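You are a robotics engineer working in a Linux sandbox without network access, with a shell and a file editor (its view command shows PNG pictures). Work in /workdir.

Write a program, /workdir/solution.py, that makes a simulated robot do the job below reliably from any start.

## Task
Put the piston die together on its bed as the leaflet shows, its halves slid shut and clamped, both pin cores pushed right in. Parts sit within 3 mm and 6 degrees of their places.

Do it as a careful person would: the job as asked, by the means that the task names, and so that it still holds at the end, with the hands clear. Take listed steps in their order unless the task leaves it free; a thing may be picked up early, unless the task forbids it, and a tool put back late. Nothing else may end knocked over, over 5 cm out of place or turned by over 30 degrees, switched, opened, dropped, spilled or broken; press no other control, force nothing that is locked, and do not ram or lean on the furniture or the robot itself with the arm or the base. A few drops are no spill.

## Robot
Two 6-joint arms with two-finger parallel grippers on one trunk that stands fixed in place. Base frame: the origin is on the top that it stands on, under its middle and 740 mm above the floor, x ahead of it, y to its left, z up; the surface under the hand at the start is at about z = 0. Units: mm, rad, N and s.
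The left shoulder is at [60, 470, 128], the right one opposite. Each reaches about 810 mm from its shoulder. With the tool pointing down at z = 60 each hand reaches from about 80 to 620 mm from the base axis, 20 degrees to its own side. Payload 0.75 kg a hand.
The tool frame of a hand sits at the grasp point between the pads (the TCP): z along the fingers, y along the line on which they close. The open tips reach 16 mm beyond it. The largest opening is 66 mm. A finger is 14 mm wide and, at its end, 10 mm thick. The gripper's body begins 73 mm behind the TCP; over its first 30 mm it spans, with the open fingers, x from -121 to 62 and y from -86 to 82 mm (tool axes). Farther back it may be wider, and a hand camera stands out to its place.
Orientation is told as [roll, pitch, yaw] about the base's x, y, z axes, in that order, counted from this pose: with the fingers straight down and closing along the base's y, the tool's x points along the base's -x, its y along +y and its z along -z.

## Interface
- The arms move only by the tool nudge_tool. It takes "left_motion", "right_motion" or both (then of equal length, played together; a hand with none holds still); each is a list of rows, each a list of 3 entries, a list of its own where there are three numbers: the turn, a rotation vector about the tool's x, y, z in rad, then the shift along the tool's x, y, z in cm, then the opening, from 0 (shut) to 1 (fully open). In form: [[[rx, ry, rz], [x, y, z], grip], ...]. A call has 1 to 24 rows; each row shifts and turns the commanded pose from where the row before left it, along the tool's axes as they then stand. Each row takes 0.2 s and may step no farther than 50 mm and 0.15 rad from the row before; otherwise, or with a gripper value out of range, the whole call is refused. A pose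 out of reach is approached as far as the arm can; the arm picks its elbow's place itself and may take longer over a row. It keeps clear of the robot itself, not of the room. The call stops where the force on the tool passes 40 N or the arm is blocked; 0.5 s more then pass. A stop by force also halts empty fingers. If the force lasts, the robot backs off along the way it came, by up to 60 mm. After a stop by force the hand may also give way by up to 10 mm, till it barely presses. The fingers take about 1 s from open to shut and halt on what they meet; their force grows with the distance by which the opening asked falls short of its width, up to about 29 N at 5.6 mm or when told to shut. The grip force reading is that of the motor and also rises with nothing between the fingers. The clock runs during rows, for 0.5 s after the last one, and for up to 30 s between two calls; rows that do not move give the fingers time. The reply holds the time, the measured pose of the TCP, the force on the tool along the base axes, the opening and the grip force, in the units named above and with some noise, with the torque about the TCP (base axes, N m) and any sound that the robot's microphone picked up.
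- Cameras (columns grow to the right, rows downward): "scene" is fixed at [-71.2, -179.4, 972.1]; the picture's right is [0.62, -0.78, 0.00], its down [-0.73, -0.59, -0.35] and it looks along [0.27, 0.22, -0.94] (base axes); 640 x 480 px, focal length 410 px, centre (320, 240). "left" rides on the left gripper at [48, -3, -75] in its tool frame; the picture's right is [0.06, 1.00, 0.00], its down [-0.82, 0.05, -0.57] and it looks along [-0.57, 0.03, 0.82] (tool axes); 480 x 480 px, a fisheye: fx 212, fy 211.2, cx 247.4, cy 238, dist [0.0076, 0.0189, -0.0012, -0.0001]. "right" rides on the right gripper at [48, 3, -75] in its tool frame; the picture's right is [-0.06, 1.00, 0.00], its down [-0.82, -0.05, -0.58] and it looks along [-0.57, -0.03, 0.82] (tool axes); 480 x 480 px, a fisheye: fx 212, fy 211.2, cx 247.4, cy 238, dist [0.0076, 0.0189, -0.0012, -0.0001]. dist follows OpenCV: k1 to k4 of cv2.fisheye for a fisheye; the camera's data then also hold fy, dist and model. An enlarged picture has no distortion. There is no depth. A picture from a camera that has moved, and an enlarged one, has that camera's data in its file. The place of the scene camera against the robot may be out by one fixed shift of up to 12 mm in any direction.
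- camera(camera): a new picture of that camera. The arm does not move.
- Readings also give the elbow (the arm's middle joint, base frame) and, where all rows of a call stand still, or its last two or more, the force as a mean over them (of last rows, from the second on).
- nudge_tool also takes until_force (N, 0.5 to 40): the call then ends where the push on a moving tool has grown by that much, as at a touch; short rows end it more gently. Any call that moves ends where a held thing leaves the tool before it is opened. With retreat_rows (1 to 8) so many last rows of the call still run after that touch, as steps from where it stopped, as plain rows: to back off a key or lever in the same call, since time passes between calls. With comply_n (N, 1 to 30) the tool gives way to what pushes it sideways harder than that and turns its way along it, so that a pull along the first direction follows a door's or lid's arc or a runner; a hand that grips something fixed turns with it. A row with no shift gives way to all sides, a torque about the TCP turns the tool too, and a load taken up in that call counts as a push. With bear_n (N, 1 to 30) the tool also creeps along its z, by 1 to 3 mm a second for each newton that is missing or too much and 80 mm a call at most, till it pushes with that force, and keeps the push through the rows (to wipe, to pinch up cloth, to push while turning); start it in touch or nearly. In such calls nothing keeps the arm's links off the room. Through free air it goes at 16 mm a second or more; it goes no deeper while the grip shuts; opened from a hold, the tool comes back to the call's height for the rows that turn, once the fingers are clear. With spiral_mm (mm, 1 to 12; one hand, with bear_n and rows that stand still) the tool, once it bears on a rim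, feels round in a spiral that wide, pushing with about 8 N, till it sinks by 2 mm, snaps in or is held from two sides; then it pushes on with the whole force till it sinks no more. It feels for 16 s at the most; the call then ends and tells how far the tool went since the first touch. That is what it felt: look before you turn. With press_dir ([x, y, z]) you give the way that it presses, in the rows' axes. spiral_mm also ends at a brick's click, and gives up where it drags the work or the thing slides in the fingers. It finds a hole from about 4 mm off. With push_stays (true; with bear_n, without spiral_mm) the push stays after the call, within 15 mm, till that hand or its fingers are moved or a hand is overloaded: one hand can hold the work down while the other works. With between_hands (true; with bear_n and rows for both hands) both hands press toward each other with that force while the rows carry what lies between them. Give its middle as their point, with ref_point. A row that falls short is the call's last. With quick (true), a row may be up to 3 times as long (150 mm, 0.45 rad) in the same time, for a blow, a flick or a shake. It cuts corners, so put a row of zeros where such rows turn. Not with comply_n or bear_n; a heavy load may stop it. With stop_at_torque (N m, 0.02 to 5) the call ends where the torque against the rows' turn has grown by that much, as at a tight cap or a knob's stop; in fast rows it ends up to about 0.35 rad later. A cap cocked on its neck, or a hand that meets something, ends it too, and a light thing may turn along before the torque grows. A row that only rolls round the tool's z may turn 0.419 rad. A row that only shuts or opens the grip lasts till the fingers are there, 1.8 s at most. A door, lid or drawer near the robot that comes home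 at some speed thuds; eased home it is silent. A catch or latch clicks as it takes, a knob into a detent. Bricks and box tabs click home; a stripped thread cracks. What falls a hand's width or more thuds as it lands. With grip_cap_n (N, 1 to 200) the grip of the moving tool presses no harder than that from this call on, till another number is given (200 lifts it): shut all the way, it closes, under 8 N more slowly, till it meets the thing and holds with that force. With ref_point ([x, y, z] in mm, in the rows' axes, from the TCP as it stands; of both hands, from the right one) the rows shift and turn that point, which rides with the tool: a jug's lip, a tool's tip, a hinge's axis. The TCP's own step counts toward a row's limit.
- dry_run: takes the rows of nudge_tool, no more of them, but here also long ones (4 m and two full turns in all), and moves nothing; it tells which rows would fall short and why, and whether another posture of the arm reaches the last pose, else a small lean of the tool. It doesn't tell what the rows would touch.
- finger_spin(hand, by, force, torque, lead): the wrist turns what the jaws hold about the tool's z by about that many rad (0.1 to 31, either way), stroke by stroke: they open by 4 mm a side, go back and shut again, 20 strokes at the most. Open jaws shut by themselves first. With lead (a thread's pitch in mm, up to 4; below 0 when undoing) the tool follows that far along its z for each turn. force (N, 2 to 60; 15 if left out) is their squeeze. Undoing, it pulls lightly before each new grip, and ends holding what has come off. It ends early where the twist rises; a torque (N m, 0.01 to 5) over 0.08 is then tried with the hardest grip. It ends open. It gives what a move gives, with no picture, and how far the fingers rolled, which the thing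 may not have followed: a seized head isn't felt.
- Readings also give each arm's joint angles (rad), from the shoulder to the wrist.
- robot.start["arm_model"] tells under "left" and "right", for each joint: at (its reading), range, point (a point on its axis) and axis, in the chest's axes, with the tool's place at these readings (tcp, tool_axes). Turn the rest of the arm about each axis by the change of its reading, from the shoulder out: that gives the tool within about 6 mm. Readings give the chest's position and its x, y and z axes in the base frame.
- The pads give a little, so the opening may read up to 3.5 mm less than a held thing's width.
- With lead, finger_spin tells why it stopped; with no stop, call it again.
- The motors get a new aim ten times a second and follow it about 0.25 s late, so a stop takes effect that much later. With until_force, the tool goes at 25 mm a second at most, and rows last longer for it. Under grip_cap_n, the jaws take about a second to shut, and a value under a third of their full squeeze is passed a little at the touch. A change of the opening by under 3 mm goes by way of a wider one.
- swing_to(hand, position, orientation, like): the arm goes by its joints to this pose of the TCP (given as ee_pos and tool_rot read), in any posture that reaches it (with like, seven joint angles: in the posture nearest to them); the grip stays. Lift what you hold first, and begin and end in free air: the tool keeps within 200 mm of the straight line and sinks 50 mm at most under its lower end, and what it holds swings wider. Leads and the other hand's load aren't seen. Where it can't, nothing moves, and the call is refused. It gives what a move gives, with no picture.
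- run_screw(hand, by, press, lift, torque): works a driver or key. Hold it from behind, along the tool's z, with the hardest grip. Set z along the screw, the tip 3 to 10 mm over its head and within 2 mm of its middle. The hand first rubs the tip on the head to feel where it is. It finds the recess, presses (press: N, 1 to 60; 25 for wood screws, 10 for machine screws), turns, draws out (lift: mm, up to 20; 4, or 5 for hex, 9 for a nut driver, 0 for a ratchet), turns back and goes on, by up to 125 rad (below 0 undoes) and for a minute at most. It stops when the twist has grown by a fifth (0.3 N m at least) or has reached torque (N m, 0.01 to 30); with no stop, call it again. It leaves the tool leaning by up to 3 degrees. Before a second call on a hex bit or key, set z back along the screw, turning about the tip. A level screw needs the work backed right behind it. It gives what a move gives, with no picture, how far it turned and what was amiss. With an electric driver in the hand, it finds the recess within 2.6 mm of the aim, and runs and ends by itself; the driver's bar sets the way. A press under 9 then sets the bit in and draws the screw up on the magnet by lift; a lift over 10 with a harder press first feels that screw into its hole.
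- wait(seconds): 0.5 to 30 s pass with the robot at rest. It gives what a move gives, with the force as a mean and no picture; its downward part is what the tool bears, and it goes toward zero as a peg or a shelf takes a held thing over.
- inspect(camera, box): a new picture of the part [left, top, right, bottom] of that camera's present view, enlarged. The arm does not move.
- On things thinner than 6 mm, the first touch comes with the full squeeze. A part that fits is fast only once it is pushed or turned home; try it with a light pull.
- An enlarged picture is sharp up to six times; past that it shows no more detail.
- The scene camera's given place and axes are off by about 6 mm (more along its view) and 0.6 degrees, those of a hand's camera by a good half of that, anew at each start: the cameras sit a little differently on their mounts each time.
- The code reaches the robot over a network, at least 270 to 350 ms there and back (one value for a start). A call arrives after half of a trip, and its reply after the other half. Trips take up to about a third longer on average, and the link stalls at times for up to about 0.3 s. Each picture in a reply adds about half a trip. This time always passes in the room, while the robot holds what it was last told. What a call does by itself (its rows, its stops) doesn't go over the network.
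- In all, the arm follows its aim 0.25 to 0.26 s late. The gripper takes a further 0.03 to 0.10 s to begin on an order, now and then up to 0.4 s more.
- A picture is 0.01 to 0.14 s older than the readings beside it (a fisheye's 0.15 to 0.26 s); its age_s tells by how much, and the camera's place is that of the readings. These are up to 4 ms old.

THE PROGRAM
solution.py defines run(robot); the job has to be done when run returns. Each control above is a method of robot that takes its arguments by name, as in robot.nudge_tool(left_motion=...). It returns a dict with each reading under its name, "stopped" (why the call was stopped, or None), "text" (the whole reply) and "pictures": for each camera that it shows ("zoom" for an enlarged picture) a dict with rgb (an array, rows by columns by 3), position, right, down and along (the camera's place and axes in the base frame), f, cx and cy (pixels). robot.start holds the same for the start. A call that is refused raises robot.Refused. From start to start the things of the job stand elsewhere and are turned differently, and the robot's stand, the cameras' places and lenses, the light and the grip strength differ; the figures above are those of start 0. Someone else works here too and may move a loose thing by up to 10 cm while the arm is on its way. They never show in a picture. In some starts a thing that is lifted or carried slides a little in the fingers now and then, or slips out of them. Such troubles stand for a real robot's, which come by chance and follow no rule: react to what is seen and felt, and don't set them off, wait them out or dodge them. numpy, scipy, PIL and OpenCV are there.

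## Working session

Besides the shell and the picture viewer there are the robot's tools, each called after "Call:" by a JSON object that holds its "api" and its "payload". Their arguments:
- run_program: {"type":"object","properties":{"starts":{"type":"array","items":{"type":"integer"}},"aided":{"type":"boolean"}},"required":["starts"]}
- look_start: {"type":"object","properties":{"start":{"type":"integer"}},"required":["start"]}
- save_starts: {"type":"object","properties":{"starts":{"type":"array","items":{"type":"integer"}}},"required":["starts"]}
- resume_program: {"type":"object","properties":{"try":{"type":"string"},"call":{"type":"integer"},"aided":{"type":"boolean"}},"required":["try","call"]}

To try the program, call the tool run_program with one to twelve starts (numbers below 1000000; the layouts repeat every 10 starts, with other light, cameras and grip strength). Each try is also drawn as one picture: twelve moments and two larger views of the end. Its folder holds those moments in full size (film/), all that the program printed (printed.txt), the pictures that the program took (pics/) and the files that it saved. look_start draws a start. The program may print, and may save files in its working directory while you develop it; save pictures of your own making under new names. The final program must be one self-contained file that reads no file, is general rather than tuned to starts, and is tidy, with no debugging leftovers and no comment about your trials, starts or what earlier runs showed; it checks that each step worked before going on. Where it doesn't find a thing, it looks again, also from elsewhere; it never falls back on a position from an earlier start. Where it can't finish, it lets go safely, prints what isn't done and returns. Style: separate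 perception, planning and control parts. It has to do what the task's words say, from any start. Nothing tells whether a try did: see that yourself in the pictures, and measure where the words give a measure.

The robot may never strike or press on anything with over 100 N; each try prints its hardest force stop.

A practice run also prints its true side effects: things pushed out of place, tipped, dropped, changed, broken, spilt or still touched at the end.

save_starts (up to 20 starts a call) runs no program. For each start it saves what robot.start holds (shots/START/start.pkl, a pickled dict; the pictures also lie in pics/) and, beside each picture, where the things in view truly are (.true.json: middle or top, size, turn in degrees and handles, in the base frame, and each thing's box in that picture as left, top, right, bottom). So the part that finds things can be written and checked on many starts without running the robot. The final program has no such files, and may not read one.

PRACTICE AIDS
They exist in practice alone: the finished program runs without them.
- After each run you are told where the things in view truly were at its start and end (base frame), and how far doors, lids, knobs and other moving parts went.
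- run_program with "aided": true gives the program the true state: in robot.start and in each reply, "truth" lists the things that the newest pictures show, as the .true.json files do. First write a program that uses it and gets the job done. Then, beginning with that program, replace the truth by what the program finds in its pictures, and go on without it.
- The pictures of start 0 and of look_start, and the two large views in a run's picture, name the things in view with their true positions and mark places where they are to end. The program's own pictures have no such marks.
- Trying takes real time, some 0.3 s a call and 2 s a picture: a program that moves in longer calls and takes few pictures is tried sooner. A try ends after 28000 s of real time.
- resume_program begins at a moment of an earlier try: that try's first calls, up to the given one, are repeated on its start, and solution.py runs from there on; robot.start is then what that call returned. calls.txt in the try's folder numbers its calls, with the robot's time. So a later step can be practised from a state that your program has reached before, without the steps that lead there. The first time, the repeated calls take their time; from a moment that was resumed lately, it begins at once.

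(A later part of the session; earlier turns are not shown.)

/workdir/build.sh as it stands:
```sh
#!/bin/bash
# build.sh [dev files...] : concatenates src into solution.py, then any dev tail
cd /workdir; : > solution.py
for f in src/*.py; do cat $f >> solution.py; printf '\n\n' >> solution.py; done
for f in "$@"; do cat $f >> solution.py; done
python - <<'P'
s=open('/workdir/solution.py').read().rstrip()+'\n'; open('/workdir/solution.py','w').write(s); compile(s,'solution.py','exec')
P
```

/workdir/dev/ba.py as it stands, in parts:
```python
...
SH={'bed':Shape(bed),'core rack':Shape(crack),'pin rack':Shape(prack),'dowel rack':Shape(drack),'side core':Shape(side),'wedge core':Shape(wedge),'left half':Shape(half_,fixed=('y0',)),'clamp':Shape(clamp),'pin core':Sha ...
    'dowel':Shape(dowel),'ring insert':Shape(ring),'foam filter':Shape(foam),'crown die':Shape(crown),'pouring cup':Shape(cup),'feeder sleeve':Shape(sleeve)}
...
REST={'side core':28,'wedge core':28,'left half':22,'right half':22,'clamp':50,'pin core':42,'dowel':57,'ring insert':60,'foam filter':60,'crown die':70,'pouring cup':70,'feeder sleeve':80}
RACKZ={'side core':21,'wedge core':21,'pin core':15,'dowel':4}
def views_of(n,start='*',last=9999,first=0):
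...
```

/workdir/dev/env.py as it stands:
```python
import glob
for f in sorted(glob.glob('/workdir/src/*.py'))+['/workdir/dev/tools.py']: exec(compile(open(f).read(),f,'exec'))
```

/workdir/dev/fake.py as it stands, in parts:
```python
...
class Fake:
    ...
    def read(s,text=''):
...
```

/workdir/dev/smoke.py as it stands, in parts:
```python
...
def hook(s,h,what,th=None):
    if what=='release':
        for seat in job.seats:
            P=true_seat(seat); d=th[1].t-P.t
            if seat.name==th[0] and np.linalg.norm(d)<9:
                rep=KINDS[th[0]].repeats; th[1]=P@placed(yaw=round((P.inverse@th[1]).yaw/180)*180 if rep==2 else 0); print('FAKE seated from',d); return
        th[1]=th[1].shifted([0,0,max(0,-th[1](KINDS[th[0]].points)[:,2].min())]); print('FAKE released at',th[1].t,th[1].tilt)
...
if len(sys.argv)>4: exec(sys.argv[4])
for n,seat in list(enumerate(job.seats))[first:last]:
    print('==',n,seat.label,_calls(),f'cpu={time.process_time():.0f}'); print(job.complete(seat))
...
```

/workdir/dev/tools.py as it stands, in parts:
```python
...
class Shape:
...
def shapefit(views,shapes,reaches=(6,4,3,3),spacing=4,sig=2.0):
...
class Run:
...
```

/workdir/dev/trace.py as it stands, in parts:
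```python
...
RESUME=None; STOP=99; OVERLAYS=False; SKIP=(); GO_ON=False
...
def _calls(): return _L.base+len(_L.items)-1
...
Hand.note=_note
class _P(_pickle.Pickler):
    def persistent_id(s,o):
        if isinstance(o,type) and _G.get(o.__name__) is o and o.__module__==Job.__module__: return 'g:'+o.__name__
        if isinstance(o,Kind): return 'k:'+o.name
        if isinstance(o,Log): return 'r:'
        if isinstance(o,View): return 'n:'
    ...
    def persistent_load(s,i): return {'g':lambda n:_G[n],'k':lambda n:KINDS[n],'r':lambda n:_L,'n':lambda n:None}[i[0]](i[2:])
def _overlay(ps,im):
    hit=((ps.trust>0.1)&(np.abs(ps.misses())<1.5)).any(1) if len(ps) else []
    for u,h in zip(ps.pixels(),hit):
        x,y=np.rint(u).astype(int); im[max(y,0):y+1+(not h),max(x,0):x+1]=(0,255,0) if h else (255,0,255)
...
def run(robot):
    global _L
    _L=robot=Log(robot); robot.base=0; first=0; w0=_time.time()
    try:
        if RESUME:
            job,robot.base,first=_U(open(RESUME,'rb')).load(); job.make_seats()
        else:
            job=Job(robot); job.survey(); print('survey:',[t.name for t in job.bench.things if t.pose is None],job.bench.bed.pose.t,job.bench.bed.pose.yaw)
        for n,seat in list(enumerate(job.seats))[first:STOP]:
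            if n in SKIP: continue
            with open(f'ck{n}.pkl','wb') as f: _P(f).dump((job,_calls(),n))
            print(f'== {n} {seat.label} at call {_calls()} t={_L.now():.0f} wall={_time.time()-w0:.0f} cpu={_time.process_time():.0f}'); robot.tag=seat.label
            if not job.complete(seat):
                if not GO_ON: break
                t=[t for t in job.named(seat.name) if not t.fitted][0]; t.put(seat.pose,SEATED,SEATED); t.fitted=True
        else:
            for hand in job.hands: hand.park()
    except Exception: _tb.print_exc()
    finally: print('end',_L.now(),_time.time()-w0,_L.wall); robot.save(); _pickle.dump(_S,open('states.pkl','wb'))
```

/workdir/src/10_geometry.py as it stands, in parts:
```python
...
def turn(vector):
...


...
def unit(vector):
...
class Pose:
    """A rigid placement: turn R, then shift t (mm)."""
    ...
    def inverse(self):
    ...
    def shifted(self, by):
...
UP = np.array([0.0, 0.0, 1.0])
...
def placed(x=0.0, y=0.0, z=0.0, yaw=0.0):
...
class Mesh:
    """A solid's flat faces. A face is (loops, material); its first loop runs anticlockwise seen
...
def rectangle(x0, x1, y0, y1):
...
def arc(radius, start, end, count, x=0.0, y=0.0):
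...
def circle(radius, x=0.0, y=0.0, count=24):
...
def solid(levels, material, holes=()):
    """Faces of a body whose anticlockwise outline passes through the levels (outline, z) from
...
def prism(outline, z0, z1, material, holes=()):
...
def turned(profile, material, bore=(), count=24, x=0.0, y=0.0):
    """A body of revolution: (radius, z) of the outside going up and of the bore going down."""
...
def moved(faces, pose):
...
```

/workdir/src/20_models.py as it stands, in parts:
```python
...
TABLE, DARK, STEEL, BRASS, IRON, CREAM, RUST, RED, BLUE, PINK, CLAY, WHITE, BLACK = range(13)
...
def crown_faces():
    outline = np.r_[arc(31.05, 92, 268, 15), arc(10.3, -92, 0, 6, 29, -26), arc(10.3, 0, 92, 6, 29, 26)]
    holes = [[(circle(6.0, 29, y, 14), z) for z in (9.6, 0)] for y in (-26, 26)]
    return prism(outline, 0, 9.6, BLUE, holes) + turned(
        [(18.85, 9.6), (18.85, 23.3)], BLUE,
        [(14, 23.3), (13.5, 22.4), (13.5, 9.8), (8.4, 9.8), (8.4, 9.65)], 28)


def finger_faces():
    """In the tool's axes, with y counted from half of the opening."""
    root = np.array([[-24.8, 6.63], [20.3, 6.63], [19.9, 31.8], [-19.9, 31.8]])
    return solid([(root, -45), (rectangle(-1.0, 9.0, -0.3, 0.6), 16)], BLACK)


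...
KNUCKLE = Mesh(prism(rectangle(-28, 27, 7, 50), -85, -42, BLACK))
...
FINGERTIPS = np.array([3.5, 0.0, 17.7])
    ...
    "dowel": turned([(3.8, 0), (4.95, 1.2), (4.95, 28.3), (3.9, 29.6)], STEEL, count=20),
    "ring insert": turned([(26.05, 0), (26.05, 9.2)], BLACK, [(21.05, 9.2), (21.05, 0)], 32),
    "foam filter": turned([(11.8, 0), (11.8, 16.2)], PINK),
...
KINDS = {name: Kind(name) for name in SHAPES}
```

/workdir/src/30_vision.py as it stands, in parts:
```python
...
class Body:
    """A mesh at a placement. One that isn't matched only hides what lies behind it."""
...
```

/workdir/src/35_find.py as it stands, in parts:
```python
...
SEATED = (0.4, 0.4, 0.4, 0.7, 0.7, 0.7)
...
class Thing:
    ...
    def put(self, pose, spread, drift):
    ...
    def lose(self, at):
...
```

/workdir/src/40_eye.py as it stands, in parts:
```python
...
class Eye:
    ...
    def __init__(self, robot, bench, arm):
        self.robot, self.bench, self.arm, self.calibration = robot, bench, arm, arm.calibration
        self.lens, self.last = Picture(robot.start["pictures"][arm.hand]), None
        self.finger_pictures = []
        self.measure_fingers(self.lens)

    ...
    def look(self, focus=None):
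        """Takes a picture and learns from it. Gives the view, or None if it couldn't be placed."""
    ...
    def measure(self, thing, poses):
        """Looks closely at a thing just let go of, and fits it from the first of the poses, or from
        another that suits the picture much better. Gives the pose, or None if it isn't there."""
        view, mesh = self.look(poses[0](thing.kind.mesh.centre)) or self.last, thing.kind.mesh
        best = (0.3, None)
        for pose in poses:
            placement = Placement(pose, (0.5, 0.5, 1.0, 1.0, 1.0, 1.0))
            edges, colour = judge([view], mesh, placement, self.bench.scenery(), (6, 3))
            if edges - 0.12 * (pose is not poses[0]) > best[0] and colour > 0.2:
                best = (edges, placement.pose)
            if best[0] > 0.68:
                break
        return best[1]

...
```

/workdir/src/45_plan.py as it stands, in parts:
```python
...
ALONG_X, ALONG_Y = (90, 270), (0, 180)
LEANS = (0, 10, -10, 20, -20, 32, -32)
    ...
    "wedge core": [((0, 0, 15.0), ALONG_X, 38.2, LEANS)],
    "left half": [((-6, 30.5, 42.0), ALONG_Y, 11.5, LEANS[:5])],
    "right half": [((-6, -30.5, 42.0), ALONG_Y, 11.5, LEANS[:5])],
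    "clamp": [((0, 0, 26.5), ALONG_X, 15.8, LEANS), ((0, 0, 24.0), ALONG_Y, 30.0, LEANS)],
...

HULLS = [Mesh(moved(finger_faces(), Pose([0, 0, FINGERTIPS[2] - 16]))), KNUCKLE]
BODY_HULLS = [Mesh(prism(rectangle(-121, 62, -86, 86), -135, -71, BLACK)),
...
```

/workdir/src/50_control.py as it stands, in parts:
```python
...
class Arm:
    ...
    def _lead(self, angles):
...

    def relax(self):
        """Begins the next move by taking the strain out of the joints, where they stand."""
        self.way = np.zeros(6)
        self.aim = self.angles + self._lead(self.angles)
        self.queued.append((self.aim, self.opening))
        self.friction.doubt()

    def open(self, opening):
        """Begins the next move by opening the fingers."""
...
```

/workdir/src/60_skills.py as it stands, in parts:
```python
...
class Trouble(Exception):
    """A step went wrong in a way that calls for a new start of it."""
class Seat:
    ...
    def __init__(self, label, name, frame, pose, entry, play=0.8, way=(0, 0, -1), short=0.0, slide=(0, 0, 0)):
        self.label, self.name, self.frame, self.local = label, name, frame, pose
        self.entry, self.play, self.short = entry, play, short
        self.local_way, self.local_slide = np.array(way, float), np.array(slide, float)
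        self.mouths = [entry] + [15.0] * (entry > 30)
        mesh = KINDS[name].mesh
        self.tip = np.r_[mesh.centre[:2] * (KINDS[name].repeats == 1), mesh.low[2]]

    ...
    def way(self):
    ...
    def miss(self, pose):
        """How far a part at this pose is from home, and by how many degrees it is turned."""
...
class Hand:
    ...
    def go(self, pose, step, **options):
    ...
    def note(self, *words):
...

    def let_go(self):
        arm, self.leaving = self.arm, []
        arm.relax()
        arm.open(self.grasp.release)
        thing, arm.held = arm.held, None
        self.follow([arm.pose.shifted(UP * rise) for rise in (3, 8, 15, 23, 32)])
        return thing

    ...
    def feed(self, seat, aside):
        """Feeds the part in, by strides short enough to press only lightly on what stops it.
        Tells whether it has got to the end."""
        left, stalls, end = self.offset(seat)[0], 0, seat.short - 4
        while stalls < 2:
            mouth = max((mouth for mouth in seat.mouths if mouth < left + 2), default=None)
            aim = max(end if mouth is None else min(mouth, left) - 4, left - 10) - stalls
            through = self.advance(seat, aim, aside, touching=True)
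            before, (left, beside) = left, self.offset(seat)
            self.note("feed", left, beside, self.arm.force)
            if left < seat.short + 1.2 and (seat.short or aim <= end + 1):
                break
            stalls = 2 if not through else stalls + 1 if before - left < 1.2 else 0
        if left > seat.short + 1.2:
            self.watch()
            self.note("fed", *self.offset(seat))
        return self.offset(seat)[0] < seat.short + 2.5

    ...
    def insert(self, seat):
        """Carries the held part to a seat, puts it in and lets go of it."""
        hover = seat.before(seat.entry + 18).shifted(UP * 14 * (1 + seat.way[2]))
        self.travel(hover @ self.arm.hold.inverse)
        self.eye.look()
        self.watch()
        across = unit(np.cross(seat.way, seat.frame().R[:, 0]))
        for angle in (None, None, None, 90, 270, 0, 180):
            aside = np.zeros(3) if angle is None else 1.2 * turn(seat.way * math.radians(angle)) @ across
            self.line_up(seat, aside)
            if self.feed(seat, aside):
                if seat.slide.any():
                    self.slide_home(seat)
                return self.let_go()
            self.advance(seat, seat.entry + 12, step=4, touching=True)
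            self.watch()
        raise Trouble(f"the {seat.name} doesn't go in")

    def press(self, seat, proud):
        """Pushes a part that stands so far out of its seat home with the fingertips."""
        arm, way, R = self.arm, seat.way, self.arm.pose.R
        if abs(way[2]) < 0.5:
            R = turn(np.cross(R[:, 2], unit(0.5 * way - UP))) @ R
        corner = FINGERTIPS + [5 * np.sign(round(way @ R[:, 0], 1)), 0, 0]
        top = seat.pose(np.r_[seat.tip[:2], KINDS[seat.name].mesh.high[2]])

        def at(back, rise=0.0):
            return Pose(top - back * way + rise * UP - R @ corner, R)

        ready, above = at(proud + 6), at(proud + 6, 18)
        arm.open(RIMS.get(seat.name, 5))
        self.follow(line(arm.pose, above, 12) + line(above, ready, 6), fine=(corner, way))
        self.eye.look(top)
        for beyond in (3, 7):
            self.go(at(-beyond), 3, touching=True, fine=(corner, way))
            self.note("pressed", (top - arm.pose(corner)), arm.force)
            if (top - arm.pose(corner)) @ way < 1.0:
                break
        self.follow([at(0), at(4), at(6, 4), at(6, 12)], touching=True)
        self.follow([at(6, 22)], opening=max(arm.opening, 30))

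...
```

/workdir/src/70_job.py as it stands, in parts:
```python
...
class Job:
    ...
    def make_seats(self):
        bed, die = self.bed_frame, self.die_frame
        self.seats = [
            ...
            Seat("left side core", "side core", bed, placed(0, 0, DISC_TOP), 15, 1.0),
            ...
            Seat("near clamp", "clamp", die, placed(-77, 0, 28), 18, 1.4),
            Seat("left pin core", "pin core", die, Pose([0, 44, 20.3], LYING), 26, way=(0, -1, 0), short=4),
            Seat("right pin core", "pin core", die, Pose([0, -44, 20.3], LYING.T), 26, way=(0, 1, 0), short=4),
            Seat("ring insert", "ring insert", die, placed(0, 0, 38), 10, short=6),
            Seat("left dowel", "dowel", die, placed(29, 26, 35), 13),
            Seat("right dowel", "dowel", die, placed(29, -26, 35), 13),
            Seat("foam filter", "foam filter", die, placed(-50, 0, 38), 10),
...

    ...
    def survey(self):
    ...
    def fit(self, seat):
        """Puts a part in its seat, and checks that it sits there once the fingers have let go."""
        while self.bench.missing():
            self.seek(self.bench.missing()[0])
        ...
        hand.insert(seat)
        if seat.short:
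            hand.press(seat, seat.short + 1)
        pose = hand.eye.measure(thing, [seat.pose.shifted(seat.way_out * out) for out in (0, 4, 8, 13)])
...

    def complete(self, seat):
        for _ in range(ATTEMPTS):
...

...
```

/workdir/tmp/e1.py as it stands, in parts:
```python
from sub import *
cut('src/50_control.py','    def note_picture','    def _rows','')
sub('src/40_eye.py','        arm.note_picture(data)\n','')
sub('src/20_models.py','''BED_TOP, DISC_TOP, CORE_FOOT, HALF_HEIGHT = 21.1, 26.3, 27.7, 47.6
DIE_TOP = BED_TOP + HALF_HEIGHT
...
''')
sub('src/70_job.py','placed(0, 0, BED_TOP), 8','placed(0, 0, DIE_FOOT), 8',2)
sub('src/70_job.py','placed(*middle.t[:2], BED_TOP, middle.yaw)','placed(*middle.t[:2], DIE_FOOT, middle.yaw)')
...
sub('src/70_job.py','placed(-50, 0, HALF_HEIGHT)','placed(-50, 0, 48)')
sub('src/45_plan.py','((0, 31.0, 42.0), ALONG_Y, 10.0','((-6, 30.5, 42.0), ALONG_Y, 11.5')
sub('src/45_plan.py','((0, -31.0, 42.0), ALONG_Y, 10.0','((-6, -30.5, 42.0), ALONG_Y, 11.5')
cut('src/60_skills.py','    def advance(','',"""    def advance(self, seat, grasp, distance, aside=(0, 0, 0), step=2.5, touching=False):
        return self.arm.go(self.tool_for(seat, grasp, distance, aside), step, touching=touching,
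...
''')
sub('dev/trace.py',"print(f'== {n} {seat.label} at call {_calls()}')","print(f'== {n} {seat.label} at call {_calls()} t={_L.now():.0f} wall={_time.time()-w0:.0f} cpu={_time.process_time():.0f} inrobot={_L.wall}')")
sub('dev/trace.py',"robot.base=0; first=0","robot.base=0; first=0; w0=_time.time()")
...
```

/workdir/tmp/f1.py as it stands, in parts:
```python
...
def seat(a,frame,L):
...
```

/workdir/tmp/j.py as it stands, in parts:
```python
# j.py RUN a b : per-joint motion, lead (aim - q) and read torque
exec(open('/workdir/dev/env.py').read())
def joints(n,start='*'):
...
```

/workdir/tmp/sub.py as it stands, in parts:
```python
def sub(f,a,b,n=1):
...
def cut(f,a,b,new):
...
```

View /workdir/tmp/m.png

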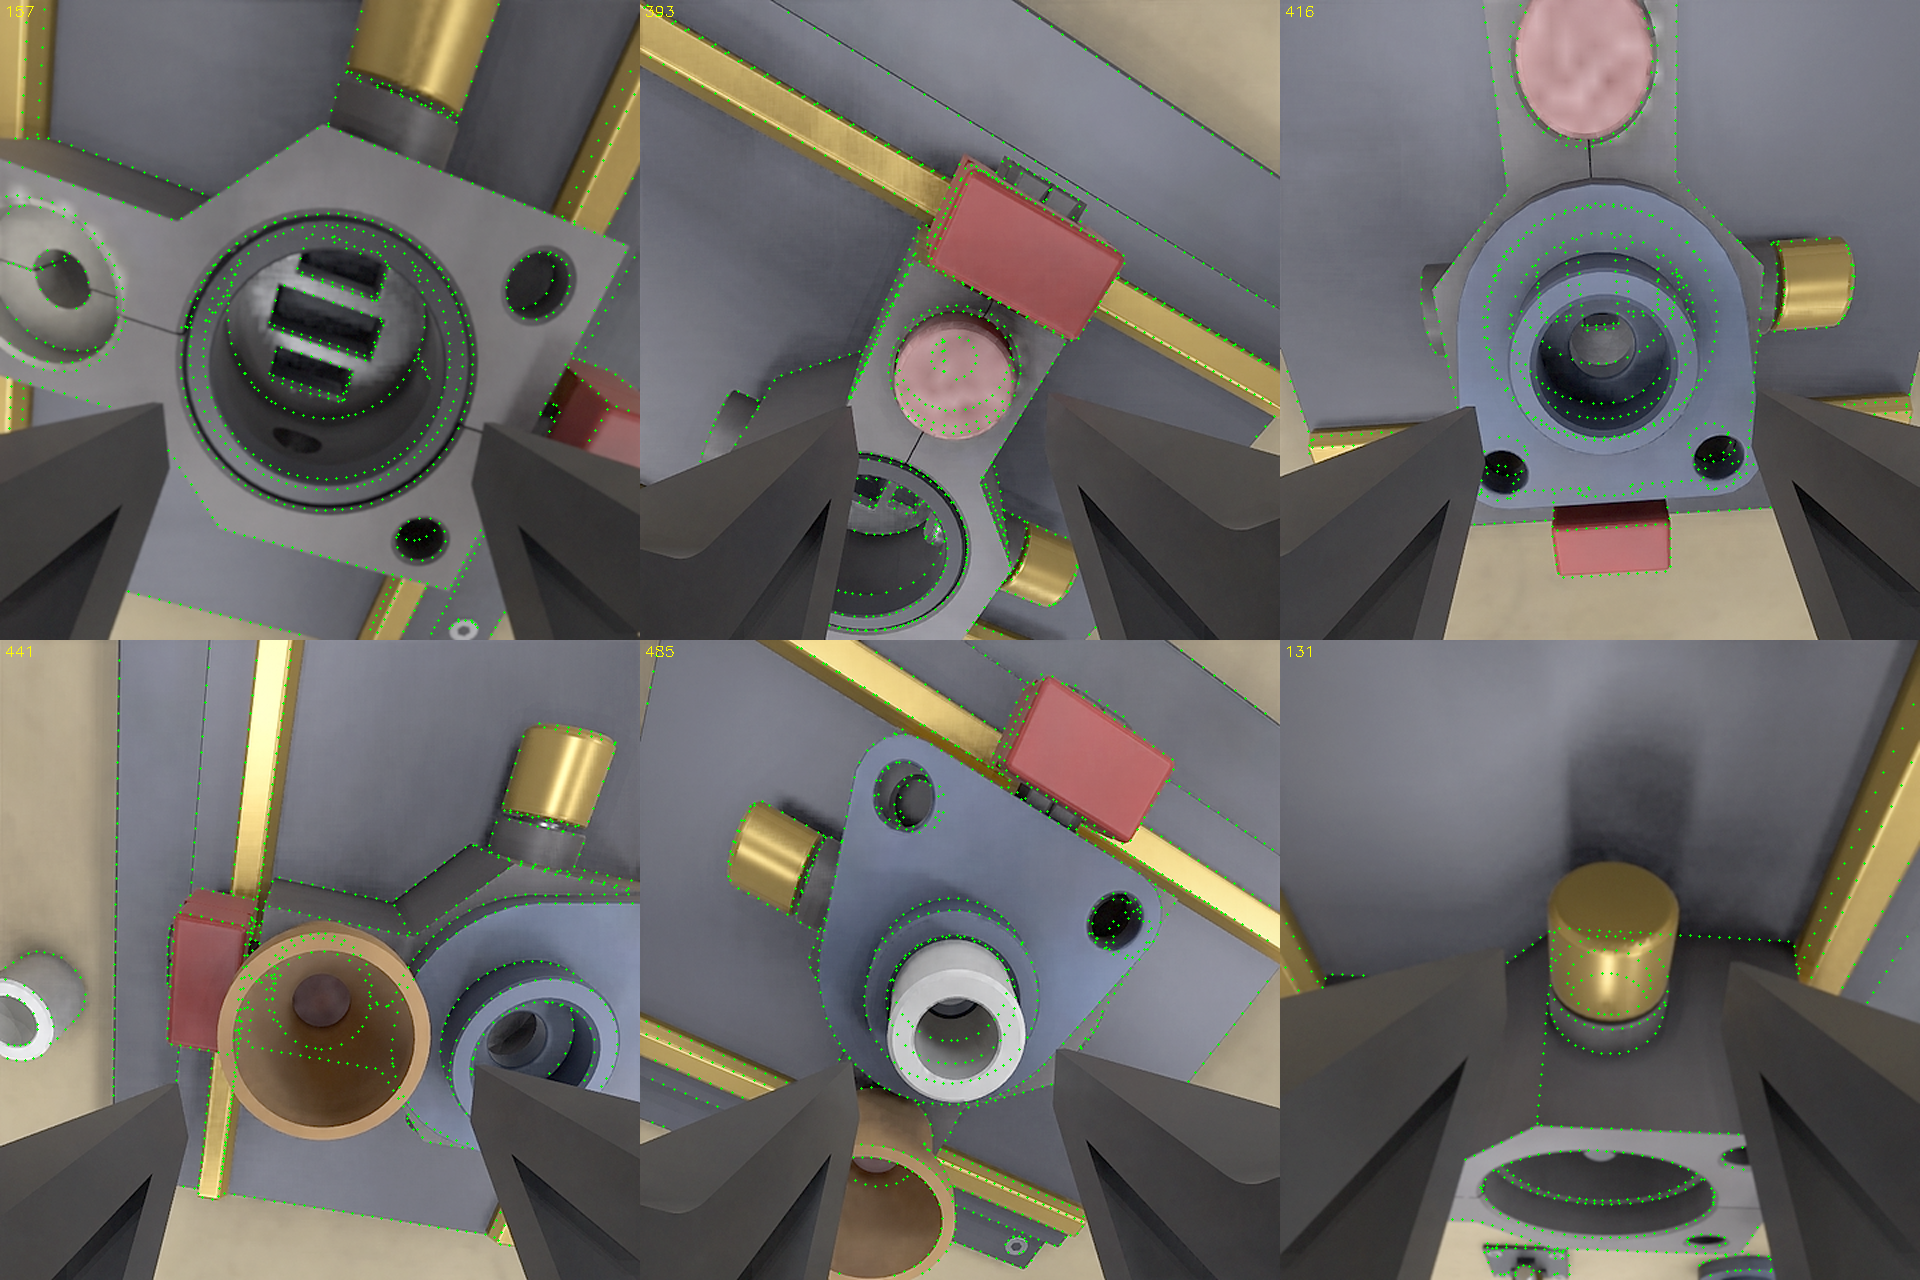

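```bash
cd /workdir; export OMP_NUM_THREADS=1; cat > tmp/ba3.py <<'E'
exec(open('/workdir/dev/ba.py').read())
def crown2(R=31.,cx=0.,er=10.3,ex=29.,ey=26.,a1=97.,mx=12.,my=33.,hx=29.,hy=26.,hr=6.0,p=9.6,cr=18.85,z1=22.6,ct=18.1,z2=23.4,it=14.5,i=13.35,z3=22.4,zf=9.8,b=8.4):
    o=np.r_[arc(R,a1,360-a1,15,cx),[[mx,-my]],arc(er,-92,0,6,ex,-ey),arc(er,0,92,6,ex,ey),[[mx,my]]]
    return prism(o,0,p,BLUE,[[(circle(hr,hx,y,14),z) for z in (p,0)] for y in (-hy,hy)])+turned([(cr,p),(cr,z1),(ct,z2)],BLUE,[(it,z2),(i,z3),(i,zf),(b,zf),(b,p+.05)],28)
SH['crown die']=Shape(crown2,fixed=('a1','mx'))
for k in list(SH):
    if k not in('crown die','ring insert','foam filter','pouring cup','feeder sleeve','pin core','dowel'):
        class F:
            def __init__(s,k): s.k=k
            def body(s,pl,**k): return Body(KINDS[s.k].mesh,pl,**k)
        SH[k]=F(k)
shapes=[s for s in SH.values() if isinstance(s,Shape)]
for k in REST: REST[k]-=.3
RACKZ.update({'side core':19.7,'wedge core':19.7,'pin core':14.8,'dowel':3.8})
V,S=views_of(25,'9')
V=[v for v in V]
print(len(V))
sets=shapefit(V,shapes,(4,3,3),5,1.0)
E
time python tmp/ba3.py
```

```text
46
pin r0=4.57, l0=26.03?, r=5.59, l1=25.17?, ha=9.35?, h=10.86, z0=0.57?, z1=0.46?, z2=17.11?, z3=17.88?, hb=9.72
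dowel r0=3.43?, r=5.09, z1=1.16?, z2=28.34, z3=28.51?
ring r=25.85, z1=10.37, rt=25.31, z2=9.81, it=21.53, i=21.35
foam r=12.13, z1=14.91?, rt=11.24, z2=15.66?
crown2 R=31.05, cx=0.00, er=10.85, ex=28.91, ey=25.61, my=33.60, hx=29.20, hy=26.18, hr=6.30, p=9.64, cr=18.98, z1=23.70, ct=18.74, z2=23.75, it=14.58, i=14.35, z3=22.89?, zf=8.73?, b=8.40?
cup r0=15.85?, z1=17.49?, r2=20.68?, z2=32.15?, r3=21.11, z3=40.49?, it=18.00, ib=12.78?
sleeve r=12.82, z1=34.61?, rt=12.90, z2=35.18, i=8.08
real	0m35.452s
user	0m33.214s
sys	0m1.228s
```

```bash
cd /workdir/tmp; cat > e7.py <<'E'
from sub import *
sub('src/20_models.py','turned([(26.05, 0), (26.05, 9.2)], BLACK, [(21.05, 9.2), (21.05, 0)], 32)','turned([(25.9, 0), (25.9, 9.9)], BLACK, [(21.3, 9.9), (21.3, 0)], 32)')
sub('src/20_models.py','''        [(18.85, 9.6), (18.85, 23.3)], BLUE,
        [(14, 23.3), (13.5, 22.4), (13.5, 9.8), (8.4, 9.8), (8.4, 9.65)], 28)''','''        [(18.9, 9.6), (18.9, 23.7)], BLUE,
        [(14.4, 23.7), (13.7, 22.4), (13.7, 9.8), (8.4, 9.8), (8.4, 9.65)], 28)''')
sub('src/20_models.py','''def finger_faces():
    """In the tool's axes, with y counted from half of the opening."""
    root = np.array([[-24.8, 6.63], [20.3, 6.63], [19.9, 31.8], [-19.9, 31.8]])
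    return solid([(root, -45), (rectangle(-1.0, 9.0, -0.3, 0.6), 16)], BLACK)''','''def finger_faces(heel=-1.0, length=16.0):
    """In the tool's axes, with y counted from half of the opening."""
    root = np.array([[-24.8, 6.63], [20.3, 6.63], [19.9, 31.8], [-19.9, 31.8]])
    return solid([(root, length - 61), (rectangle(heel, 9.0, -0.3, 0.6), length)], BLACK)''')
sub('src/45_plan.py','HULLS = [Mesh(moved(finger_faces(), Pose([0, 0, FINGERTIPS[2] - 16]))), KNUCKLE]','HULLS = [Mesh(finger_faces(-6.0, FINGERTIPS[2])), KNUCKLE]')
sub('src/45_plan.py','''    "left half": [((-6, 30.5, 42.0), ALONG_Y, 11.5, LEANS[:5])],
    "right half": [((-6, -30.5, 42.0), ALONG_Y, 11.5, LEANS[:5])],''','''    "left half": [((-4, 30.5, 42.0), ALONG_Y, 11.5, LEANS[:5])],
    "right half": [((-4, -30.5, 42.0), ALONG_Y, 11.5, LEANS[:5])],''') if 0 else None
sub('src/50_control.py','''    def relax(self):
        """Begins the next move by taking the strain out of the joints, where they stand."""
        self.way = np.zeros(6)
        self.aim = self.angles + self._lead(self.angles)
''','''    def relax(self, share=1.0):
        """Begins the next move by taking the strain out of the joints, where they stand."""
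        self.way = np.zeros(6)
        self.aim = self.aim + share * (self.angles + self._lead(self.angles) - self.aim)
''')
sub('src/60_skills.py','''    def let_go(self):
        arm, self.leaving = self.arm, []
        arm.relax()
        arm.open(self.grasp.release)
''','''    def let_go(self, pushing=False):
        """Opens the fingers and lifts them clear; if so told, they keep half of their push till then."""
        arm, self.leaving = self.arm, []
        arm.relax(0.5 if pushing else 1.0)
        arm.open(self.grasp.release)
        if pushing:
            arm.relax()
''')
sub('src/60_skills.py','''                return self.let_go()
''','''                return self.let_go(seat.level)
''')
sub('src/60_skills.py','''        self.mouths = [entry]''','''        self.level = way[2] == 0
        self.mouths = [entry]''')
sub('src/60_skills.py','''        while stalls < 2:
''','''        while stalls < 3:
''')
sub('src/60_skills.py','left - 10) - stalls','left - 10) - 2 * stalls')
sub('src/60_skills.py','''            stalls = 2 if not through else stalls + 1 if before - left < 1.2 else 0
''','''            stalls = stalls + 1 if before - left < 1.2 else 0
            if not through or stalls and -self.arm.force @ seat.way > 10 + 5 * seat.level:
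                break
''')
sub('src/60_skills.py','''        if abs(way[2]) < 0.5:
            R = turn(np.cross(R[:, 2], unit(0.5 * way - UP))) @ R
        corner = FINGERTIPS + [5 * np.sign(round(way @ R[:, 0], 1)), 0, 0]
''','''        corner = FINGERTIPS
        if seat.level:
            R = turn(np.cross(R[:, 2], unit(0.5 * way - UP))) @ R
            corner = np.array([1 + 8 * np.sign(way @ R[:, 0]), 0, 17])
''')
sub('src/60_skills.py','for beyond in (3, 7):\n            self.go(at(-beyond)','for beyond in (2, 5) if seat.level else (3, 7):\n            self.go(at(-beyond)')
sub('src/40_eye.py','''        view, mesh = self.look(poses[0](thing.kind.mesh.centre)) or self.last, thing.kind.mesh
        best = (0.3, None)
''','''        thing.put(poses[0], SEATED, SEATED)
        thing.doubted = True
        view, mesh = self.look(thing.centre) or self.last, thing.kind.mesh
        best = (0.3, None)
''')
sub('src/70_job.py',', way=(0, -1, 0), short=4)',', way=(0, -1, 0))')
sub('src/70_job.py',', way=(0, 1, 0), short=4)',', way=(0, 1, 0))')
sub('src/70_job.py','placed(29, 26, 35), 13','placed(29, 26, 38), 10')
sub('src/70_job.py','placed(29, -26, 35), 13','placed(29, -26, 38), 10')
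cut('src/70_job.py','''        if seat.short:
            hand.press''','    def complete','''        self.confirm(hand, thing, seat)

    @staticmethod
    def confirm(hand, thing, seat):
        """Checks that a part sits in its seat once it is let go of, and presses it in if it stands out."""
        proud = seat.short
        for _ in range(3):
            if proud:
                hand.press(seat, proud + 1)
            pose = hand.eye.measure(thing, [seat.pose.shifted(seat.way_out * out) for out in (0, 4, 8, 13)])
            if pose is None:
                thing.lose(seat.pose.t)
                thing.fallen = True
                raise Trouble(f"the {thing.name} isn't in its place")
            thing.put(pose, SEATED, SEATED)
            thing.way_out = -seat.way
            distance, turned_by = seat.miss(pose)
            hand.note("done", (seat.pose.inverse @ pose).t, turned_by)
            thing.fitted = distance < (1.6 if seat.level and not proud else 2.6) and turned_by < 5
            if thing.fitted:
                return
            proud = (seat.pose.t - pose.t) @ seat.way
            if proud < 0.7 * distance:
                break
        raise Trouble(f"the {thing.name} isn't right home")

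''')
sub('src/70_job.py','''        """Puts a part in its seat, and checks that it sits there once the fingers have let go."""
''','')
sub('dev/trace.py',"            with open(f'ck{n}.pkl','wb') as f: _P(f).dump((job,_calls(),n))\n","")
cut('dev/trace.py','class _P(','def _overlay','')
cut('dev/trace.py',"        if RESUME:","        for n,seat","        job=Job(robot); job.survey(); print('survey:',[t.name for t in job.bench.things if t.pose is None],job.bench.bed.pose.t,job.bench.bed.pose.yaw)\n")
E
python e7.py; cd ..; echo "SKIP=(); GO_ON=False" > dev/opts.py; ./build.sh dev/log.py dev/trace.py; export OMP_NUM_THREADS=1; (time python dev/smoke.py 3 0 8 > tmp/s3.txt 2>&1) 2>&1 | grep real & (time python dev/smoke.py 5 7 16 > tmp/s5.txt 2>&1) 2>&1 | grep real; wait; grep -E "grasp [lr]|==|True$|False$|Error|done|:" tmp/s3.txt tmp/s5.txt | grep -v "at grasp\|line\|feed \|judge\|held" | cut -c1-140
```

```text
real	8m43.143s
Still running in the background as job /tmp/bash_jobs.1000/c2292e38f03c (pid 1808).
```

```bash
cd /workdir; grep -E "grasp [lr]|==|True$|False$|Error|done|:" tmp/s3.txt tmp/s5.txt | grep -v "at grasp\|line\|feed \|judge\|held" | cut -c1-140
```

```text
tmp/s3.txt:== 0 right side core 16 cpu=44
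tmp/s3.txt:  [17] grasp left 2.93 [ 1.   -0.01 -0.  ] [ 1.   -0.01 -0.  ]
tmp/s3.txt:  [36] done [-0.05 -0.01  0.17] 0.14
tmp/s3.txt:True
tmp/s3.txt:== 1 left side core 36 cpu=56
tmp/s3.txt:  [37] grasp left 6.45 [-1.    0.01  0.  ] [-1.    0.01  0.  ]
tmp/s5.txt:== 7 left pin core 16 cpu=45
tmp/s5.txt:  [17] grasp left 9.32 [ 0.    0.99 -0.17] [ 0.01  0.98 -0.17]
tmp/s5.txt:  [36] done [-0.07  0.06 -0.04] 0.18
tmp/s5.txt:True
tmp/s5.txt:== 8 right pin core 36 cpu=64
tmp/s5.txt:  [38] grasp right 9.66 [-0.01 -0.98 -0.18] [-0.01 -0.98 -0.17]
tmp/s5.txt:  [57] done [-0.03 -0.06 -0.02] 0.06
tmp/s5.txt:True
tmp/s5.txt:== 9 ring insert 57 cpu=84
tmp/s5.txt:  [59] grasp left 10.65 [-0.25  0.97  0.  ] [-0.49  0.87  0.  ]
tmp/s5.txt:  [81] done [-0.09  0.02  0.15] 0.31
tmp/s5.txt:True
tmp/s5.txt:== 10 left dowel 81 cpu=122
tmp/s5.txt:  [83] grasp right 3.46 [-0.86  0.51 -0.  ] [ 0.7  -0.71  0.  ]
tmp/s5.txt:left dowel: the dowel isn't in its place
tmp/s5.txt:left dowel: the dowel isn't to be seen
tmp/s5.txt:left dowel: the dowel isn't to be seen
tmp/s5.txt:left dowel: the dowel isn't to be seen
tmp/s5.txt:False
tmp/s5.txt:== 11 right dowel 246 cpu=219
tmp/s5.txt:right dowel: the dowel isn't to be seen
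tmp/s5.txt:right dowel: the dowel isn't to be seen
tmp/s5.txt:right dowel: the dowel isn't to be seen
tmp/s5.txt:right dowel: the dowel isn't to be seen
tmp/s5.txt:False
tmp/s5.txt:== 12 foam filter 438 cpu=290
tmp/s5.txt:foam filter: the dowel isn't to be seen
tmp/s5.txt:foam filter: the dowel isn't to be seen
tmp/s5.txt:foam filter: the dowel isn't to be seen
tmp/s5.txt:foam filter: the dowel isn't to be seen
tmp/s5.txt:False
tmp/s5.txt:== 13 crown die 630 cpu=350
tmp/s5.txt:crown die: the dowel isn't to be seen
tmp/s5.txt:crown die: the dowel isn't to be seen
tmp/s5.txt:crown die: the dowel isn't to be seen
tmp/s5.txt:crown die: the dowel isn't to be seen
tmp/s5.txt:False
tmp/s5.txt:== 14 pouring cup 822 cpu=404
tmp/s5.txt:pouring cup: the dowel isn't to be seen
tmp/s5.txt:pouring cup: the dowel isn't to be seen
tmp/s5.txt:pouring cup: the dowel isn't to be seen
tmp/s5.txt:pouring cup: the dowel isn't to be seen
tmp/s5.txt:False
tmp/s5.txt:== 15 feeder sleeve 1014 cpu=453
tmp/s5.txt:feeder sleeve: the dowel isn't to be seen
tmp/s5.txt:feeder sleeve: the dowel isn't to be seen
tmp/s5.txt:feeder sleeve: the dowel isn't to be seen
tmp/s5.txt:feeder sleeve: the dowel isn't to be seen
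tmp/s5.txt:False
```

```bash
cd /workdir; kill -- -$(cat /tmp/bash_jobs.1000/c2292e38f03c/pid); tail -8 tmp/s3.txt | cut -c1-150; wc -l tmp/s3.txt; grep -n -B14 -m1 "isn't in its place" tmp/s5.txt | cut -c1-150
```

```text
True
== 1 left side core 36 cpu=56
  [37] grasp left 6.45 [-1.    0.01  0.  ] [-1.    0.01  0.  ]
  [43] at grasp [-0.03  0.09 -0.14]
  [51] line 6.56 [-0. -0.  0.] 0.06
  [52] feed 11.60 [-0.02 -0.01  0.  ] [0 0 0]
  [53] feed 1.64 [-0.03 -0.02  0.  ] [0 0 0]
  [54] feed -3.96 [-0.03 -0.02  0.  ] [0 0 0]
18 tmp/s3.txt
35-True
36-== 10 left dowel 81 cpu=122
37-  [83] grasp right 3.46 [-0.86  0.51 -0.  ] [ 0.7  -0.71  0.  ]
38-  [88] at grasp [-0.1  -0.06 -0.08]
39-  [90] held True  [ 0.22 -0.08 -0.07] [0.89 0.7  0.32] 9.790264214408923
40-  [96] line 6.74 [-0.23 -0.03  0.  ] 1.04
41-  [97] feed 7.02 [-0.17  0.08  0.  ] [0 0 0]
42-  [98] feed -2.55 [-0.15  0.1   0.  ] [0 0 0]
43-  [99] feed -9.51 [-0.4  -0.58  0.  ] [0 0 0]
44-FAKE released at [238.58  25.38  49.82] 0.7329408248696687
45-    judge [0.25 0.84]
46-    judge [0.25 0.79]
47-    judge [0.28 0.72]
48-    judge [0.17 0.64]
49:left dowel: the dowel isn't in its place
```

```bash
cd /workdir; export OMP_NUM_THREADS=1; timeout 200 python dev/smoke.py 3 0 2 "import faulthandler; faulthandler.dump_traceback_later(60,exit=True)" 2>&1 | tail -32 | cut -c1-150
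```

```text
  [17] grasp left 2.93 [ 1.   -0.01 -0.  ] [ 1.   -0.01 -0.  ]
  [23] at grasp [ 0.16 -0.22 -0.  ]
  [31] line 6.62 [-0.01 -0.03  0.  ] 0.11
  [32] feed 11.67 [ 0.3   0.09 -0.  ] [0 0 0]
  [33] feed 1.71 [ 0.29  0.08 -0.  ] [0 0 0]
  [34] feed -3.96 [ 0.24  0.07 -0.  ] [0 0 0]
FAKE seated from [ 0.23  0.11 -4.02]
    judge [0.93 0.99]
  [36] done [-0.05 -0.01  0.17] 0.14
True
== 1 left side core 36 cpu=60
  [37] grasp left 6.45 [-1.    0.01  0.  ] [-1.    0.01  0.  ]
  [43] at grasp [-0.03  0.09 -0.14]
  [51] line 6.56 [-0. -0.  0.] 0.06
  [52] feed 11.60 [-0.02 -0.01  0.  ] [0 0 0]
  [53] feed 1.64 [-0.03 -0.02  0.  ] [0 0 0]
  [54] feed -3.96 [-0.03 -0.02  0.  ] [0 0 0]
Timeout (0:01:00)!
Thread 0x00007f431d715780 (most recent call first):
  File "solution.py", line 155 in cast
  File "solution.py", line 643 in cast
  File "<string>", line 47 in render
  File "<string>", line 52 in camera
  File "solution.py", line 2124 in f
  File "solution.py", line 1137 in snap
  File "solution.py", line 1196 in look
  File "solution.py", line 2168 in _look2
  File "solution.py", line 2025 in views_on
  File "solution.py", line 2036 in seek
  File "solution.py", line 2059 in fit
  File "solution.py", line 2094 in complete
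  File "/workdir/dev/smoke.py", line 20 in <module>
```

```bash
cd /workdir; export OMP_NUM_THREADS=1; timeout 200 python -u dev/smoke.py 3 1 2 "import faulthandler; faulthandler.dump_traceback_later(25,exit=True)" 2>&1 | grep -v File | tail -32 | cut -c1-150; sed -n 1,12p dev/smoke.py | tail -5
```

```text
== 1 left side core 16 cpu=47
  [17] grasp left 6.41 [-1.    0.01  0.  ] [ 1.   -0.01 -0.  ]
  [22] at grasp [ 0.16 -0.14  0.04]
  [30] line 6.52 [-0.18 -0.    0.  ] 0.04
  [31] feed 11.55 [ 0.15  0.05 -0.  ] [0 0 0]
  [32] feed 1.58 [ 0.16  0.05 -0.  ] [0 0 0]
  [33] feed -3.97 [ 0.17  0.05 -0.  ] [0 0 0]
FAKE seated from [ 0.07  0.09 -4.08]
    judge [0.03 0.28]
    judge [0.02 0.28]
    judge [0.03 0.27]
    judge [0.03 0.26]
left side core: the side core isn't in its place
Timeout (0:00:25)!
Thread 0x00007fe4e08f8780 (most recent call first):
  <invalid frame>
    t=[t for t in job.named(seat.name) if not t.fitted][0]; th=min([x for x in F.things if x[0]==seat.name],key=lambda x:np.linalg.norm(x[1].t-t.pose.t))
    th[1]=true_seat(seat); t.put(seat.pose,SEATED,SEATED); t.fitted=True
def hook(s,h,what,th=None):
    if what=='release':
        for seat in job.seats:
```

```bash
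cd /workdir; python - <<'E'
s=open('dev/smoke.py').read()
s=s.replace("if seat.name==th[0] and np.linalg.norm(d)<9:","if seat.name==th[0] and np.linalg.norm(d)<13 and (th[0]!='side core' or abs((P.inverse@th[1]).yaw)<90):")
open('dev/smoke.py','w').write(s)
E
./build.sh dev/log.py dev/trace.py
```

```text
(no output)
```

Call:
{"api": "run_program", "payload": {"starts": [32]}}

```text
start 32: the program ran to its end; ended at 625 s after 258 calls; force stops 0; side effects: none; picture: runs/026_start32/film.png
truly, at the start (base frame, mm): side core middle [275.0, 421.0, 28.0], turned 90.0 degrees; side core middle [275.0, 319.0, 28.0], turned -90.0 degrees; wedge core middle [275.0, 370.0, 28.0], turned -90.0 degrees; left die half middle [237.0, 210.0, 24.0], turned -60.0 degrees; die clamp middle [85.0, 176.0, 17.0], turned -121.0 degrees; pin core middle [170.0, 336.0, 15.0], turned 0.0 degrees; dowel middle [206.0, -335.0, 19.0], turned -90.0 degrees; right die half middle [295.0, -109.0, 24.0], turned -82.0 degrees; die clamp middle [132.0, 187.0, 17.0], turned -113.0 degrees; pin core middle [170.0, -236.0, 15.0], turned 180.0 degrees; dowel middle [254.0, -335.0, 19.0], turned -90.0 degrees; ring insert middle [27.0, 300.0, 5.0], turned -85.0 degrees; crown die middle [336.0, -219.0, 12.0], turned -74.0 degrees; feeder sleeve middle [37.0, -109.0, 18.0], turned -129.0 degrees; foam filter middle [1.0, -161.0, 9.0], turned -112.0 degrees; pouring cup middle [0.0, -291.0, 20.0], turned -122.0 degrees
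truly, at the end (base frame, mm): side core middle [275.0, 421.0, 28.0], turned 90.0 degrees; side core middle [275.0, 319.0, 28.0], turned -90.0 degrees; wedge core middle [275.0, 370.0, 28.0], turned -90.0 degrees; left die half middle [237.0, 210.0, 24.0], turned -60.0 degrees; die clamp middle [85.0, 176.0, 17.0], turned -121.0 degrees; pin core middle [170.0, 336.0, 15.0], turned 0.0 degrees; dowel middle [206.0, -335.0, 19.0], turned -90.0 degrees; right die half middle [295.0, -109.0, 24.0], turned -82.0 degrees; die clamp middle [132.0, 187.0, 17.0], turned -113.0 degrees; pin core middle [170.0, -236.0, 15.0], turned 180.0 degrees; dowel middle [254.0, -335.0, 19.0], turned -90.0 degrees; ring insert middle [27.0, 300.0, 5.0], turned -85.0 degrees; crown die middle [336.0, -219.0, 12.0], turned -74.0 degrees; feeder sleeve middle [37.0, -109.0, 18.0], turned -129.0 degrees; foam filter middle [1.0, -161.0, 9.0], turned -112.0 degrees; pouring cup middle [0.0, -291.0, 20.0], turned -122.0 degrees
  [5] look failed
  [7] look failed
  [9] look failed
survey: ['dowel rack', 'pin rack', 'right half', 'crown die', 'pouring cup', 'foam filter'] [215.13  44.88  -0.  ] 7.365954873639553
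== 0 right side core at call 16 t=48 wall=56 cpu=27
  [53] look failed
  [56] look failed
  [59] look failed
  [62] look failed
  [65] look failed
  [68] look failed
right side core: the pin rack isn't to be seen
  [91] look failed
  [94] look failed
  [97] look failed
  [100] look failed
  [103] look failed
  [106] look failed
right side core: the pin rack isn't to be seen
  [129] look failed
  [132] look failed
  [135] look failed
  [138] look failed
  [141] look failed
  [144] look failed
right side core: the pin rack isn't to be seen
  [167] look failed
  [170] look failed
  [173] look failed
  [176] look failed
  [179] look failed
  [182] look failed
right side core: the pin rack isn't to be seen
  [205] look failed
  [208] look failed
  [211] look failed
  [214] look failed
  [217] look failed
  [220] look failed
right side core: the pin rack isn't to be seen
  [243] look failed
  [246] look failed
  [249] look failed
  [252] look failed
  [255] look failed
  [258] look failed
right side core: the pin rack isn't to be seen
end 624.6 526.775810956955 {'swing_to': 2.0, 'nudge_tool': 156.5, 'camera': 107.0, 'dry_run': 70.6}
```

```bash
cd /workdir; export OMP_NUM_THREADS=1; cat > tmp/w.py <<'E'
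# w.py RUN[:start] calls... : raw pictures
import sys; exec(open('/workdir/dev/env.py').read())
a=sys.argv[1].split(':'); R=Run(int(a[0]),*(a[1:])); ims=[]
for c in sys.argv[2:]:
    d=list(R.log[int(c)][2]['pictures'].values())[-1]; im=cv2.resize(np.ascontiguousarray(d['rgb']),(560,560),interpolation=cv2.INTER_CUBIC)
    cv2.putText(im,c,(4,16),0,.5,(255,255,0),1); ims.append(im)
n=min(len(ims),2 if len(ims)<=4 else 3)
while len(ims)%n: ims.append(ims[0]*0)
cv2.imwrite('/workdir/tmp/m.png',np.vstack([np.hstack(ims[i:i+n]) for i in range(0,len(ims),n)])[...,::-1])
E
python tmp/w.py 26 5 7 9 12 14 16
```

```text
(no output)
```

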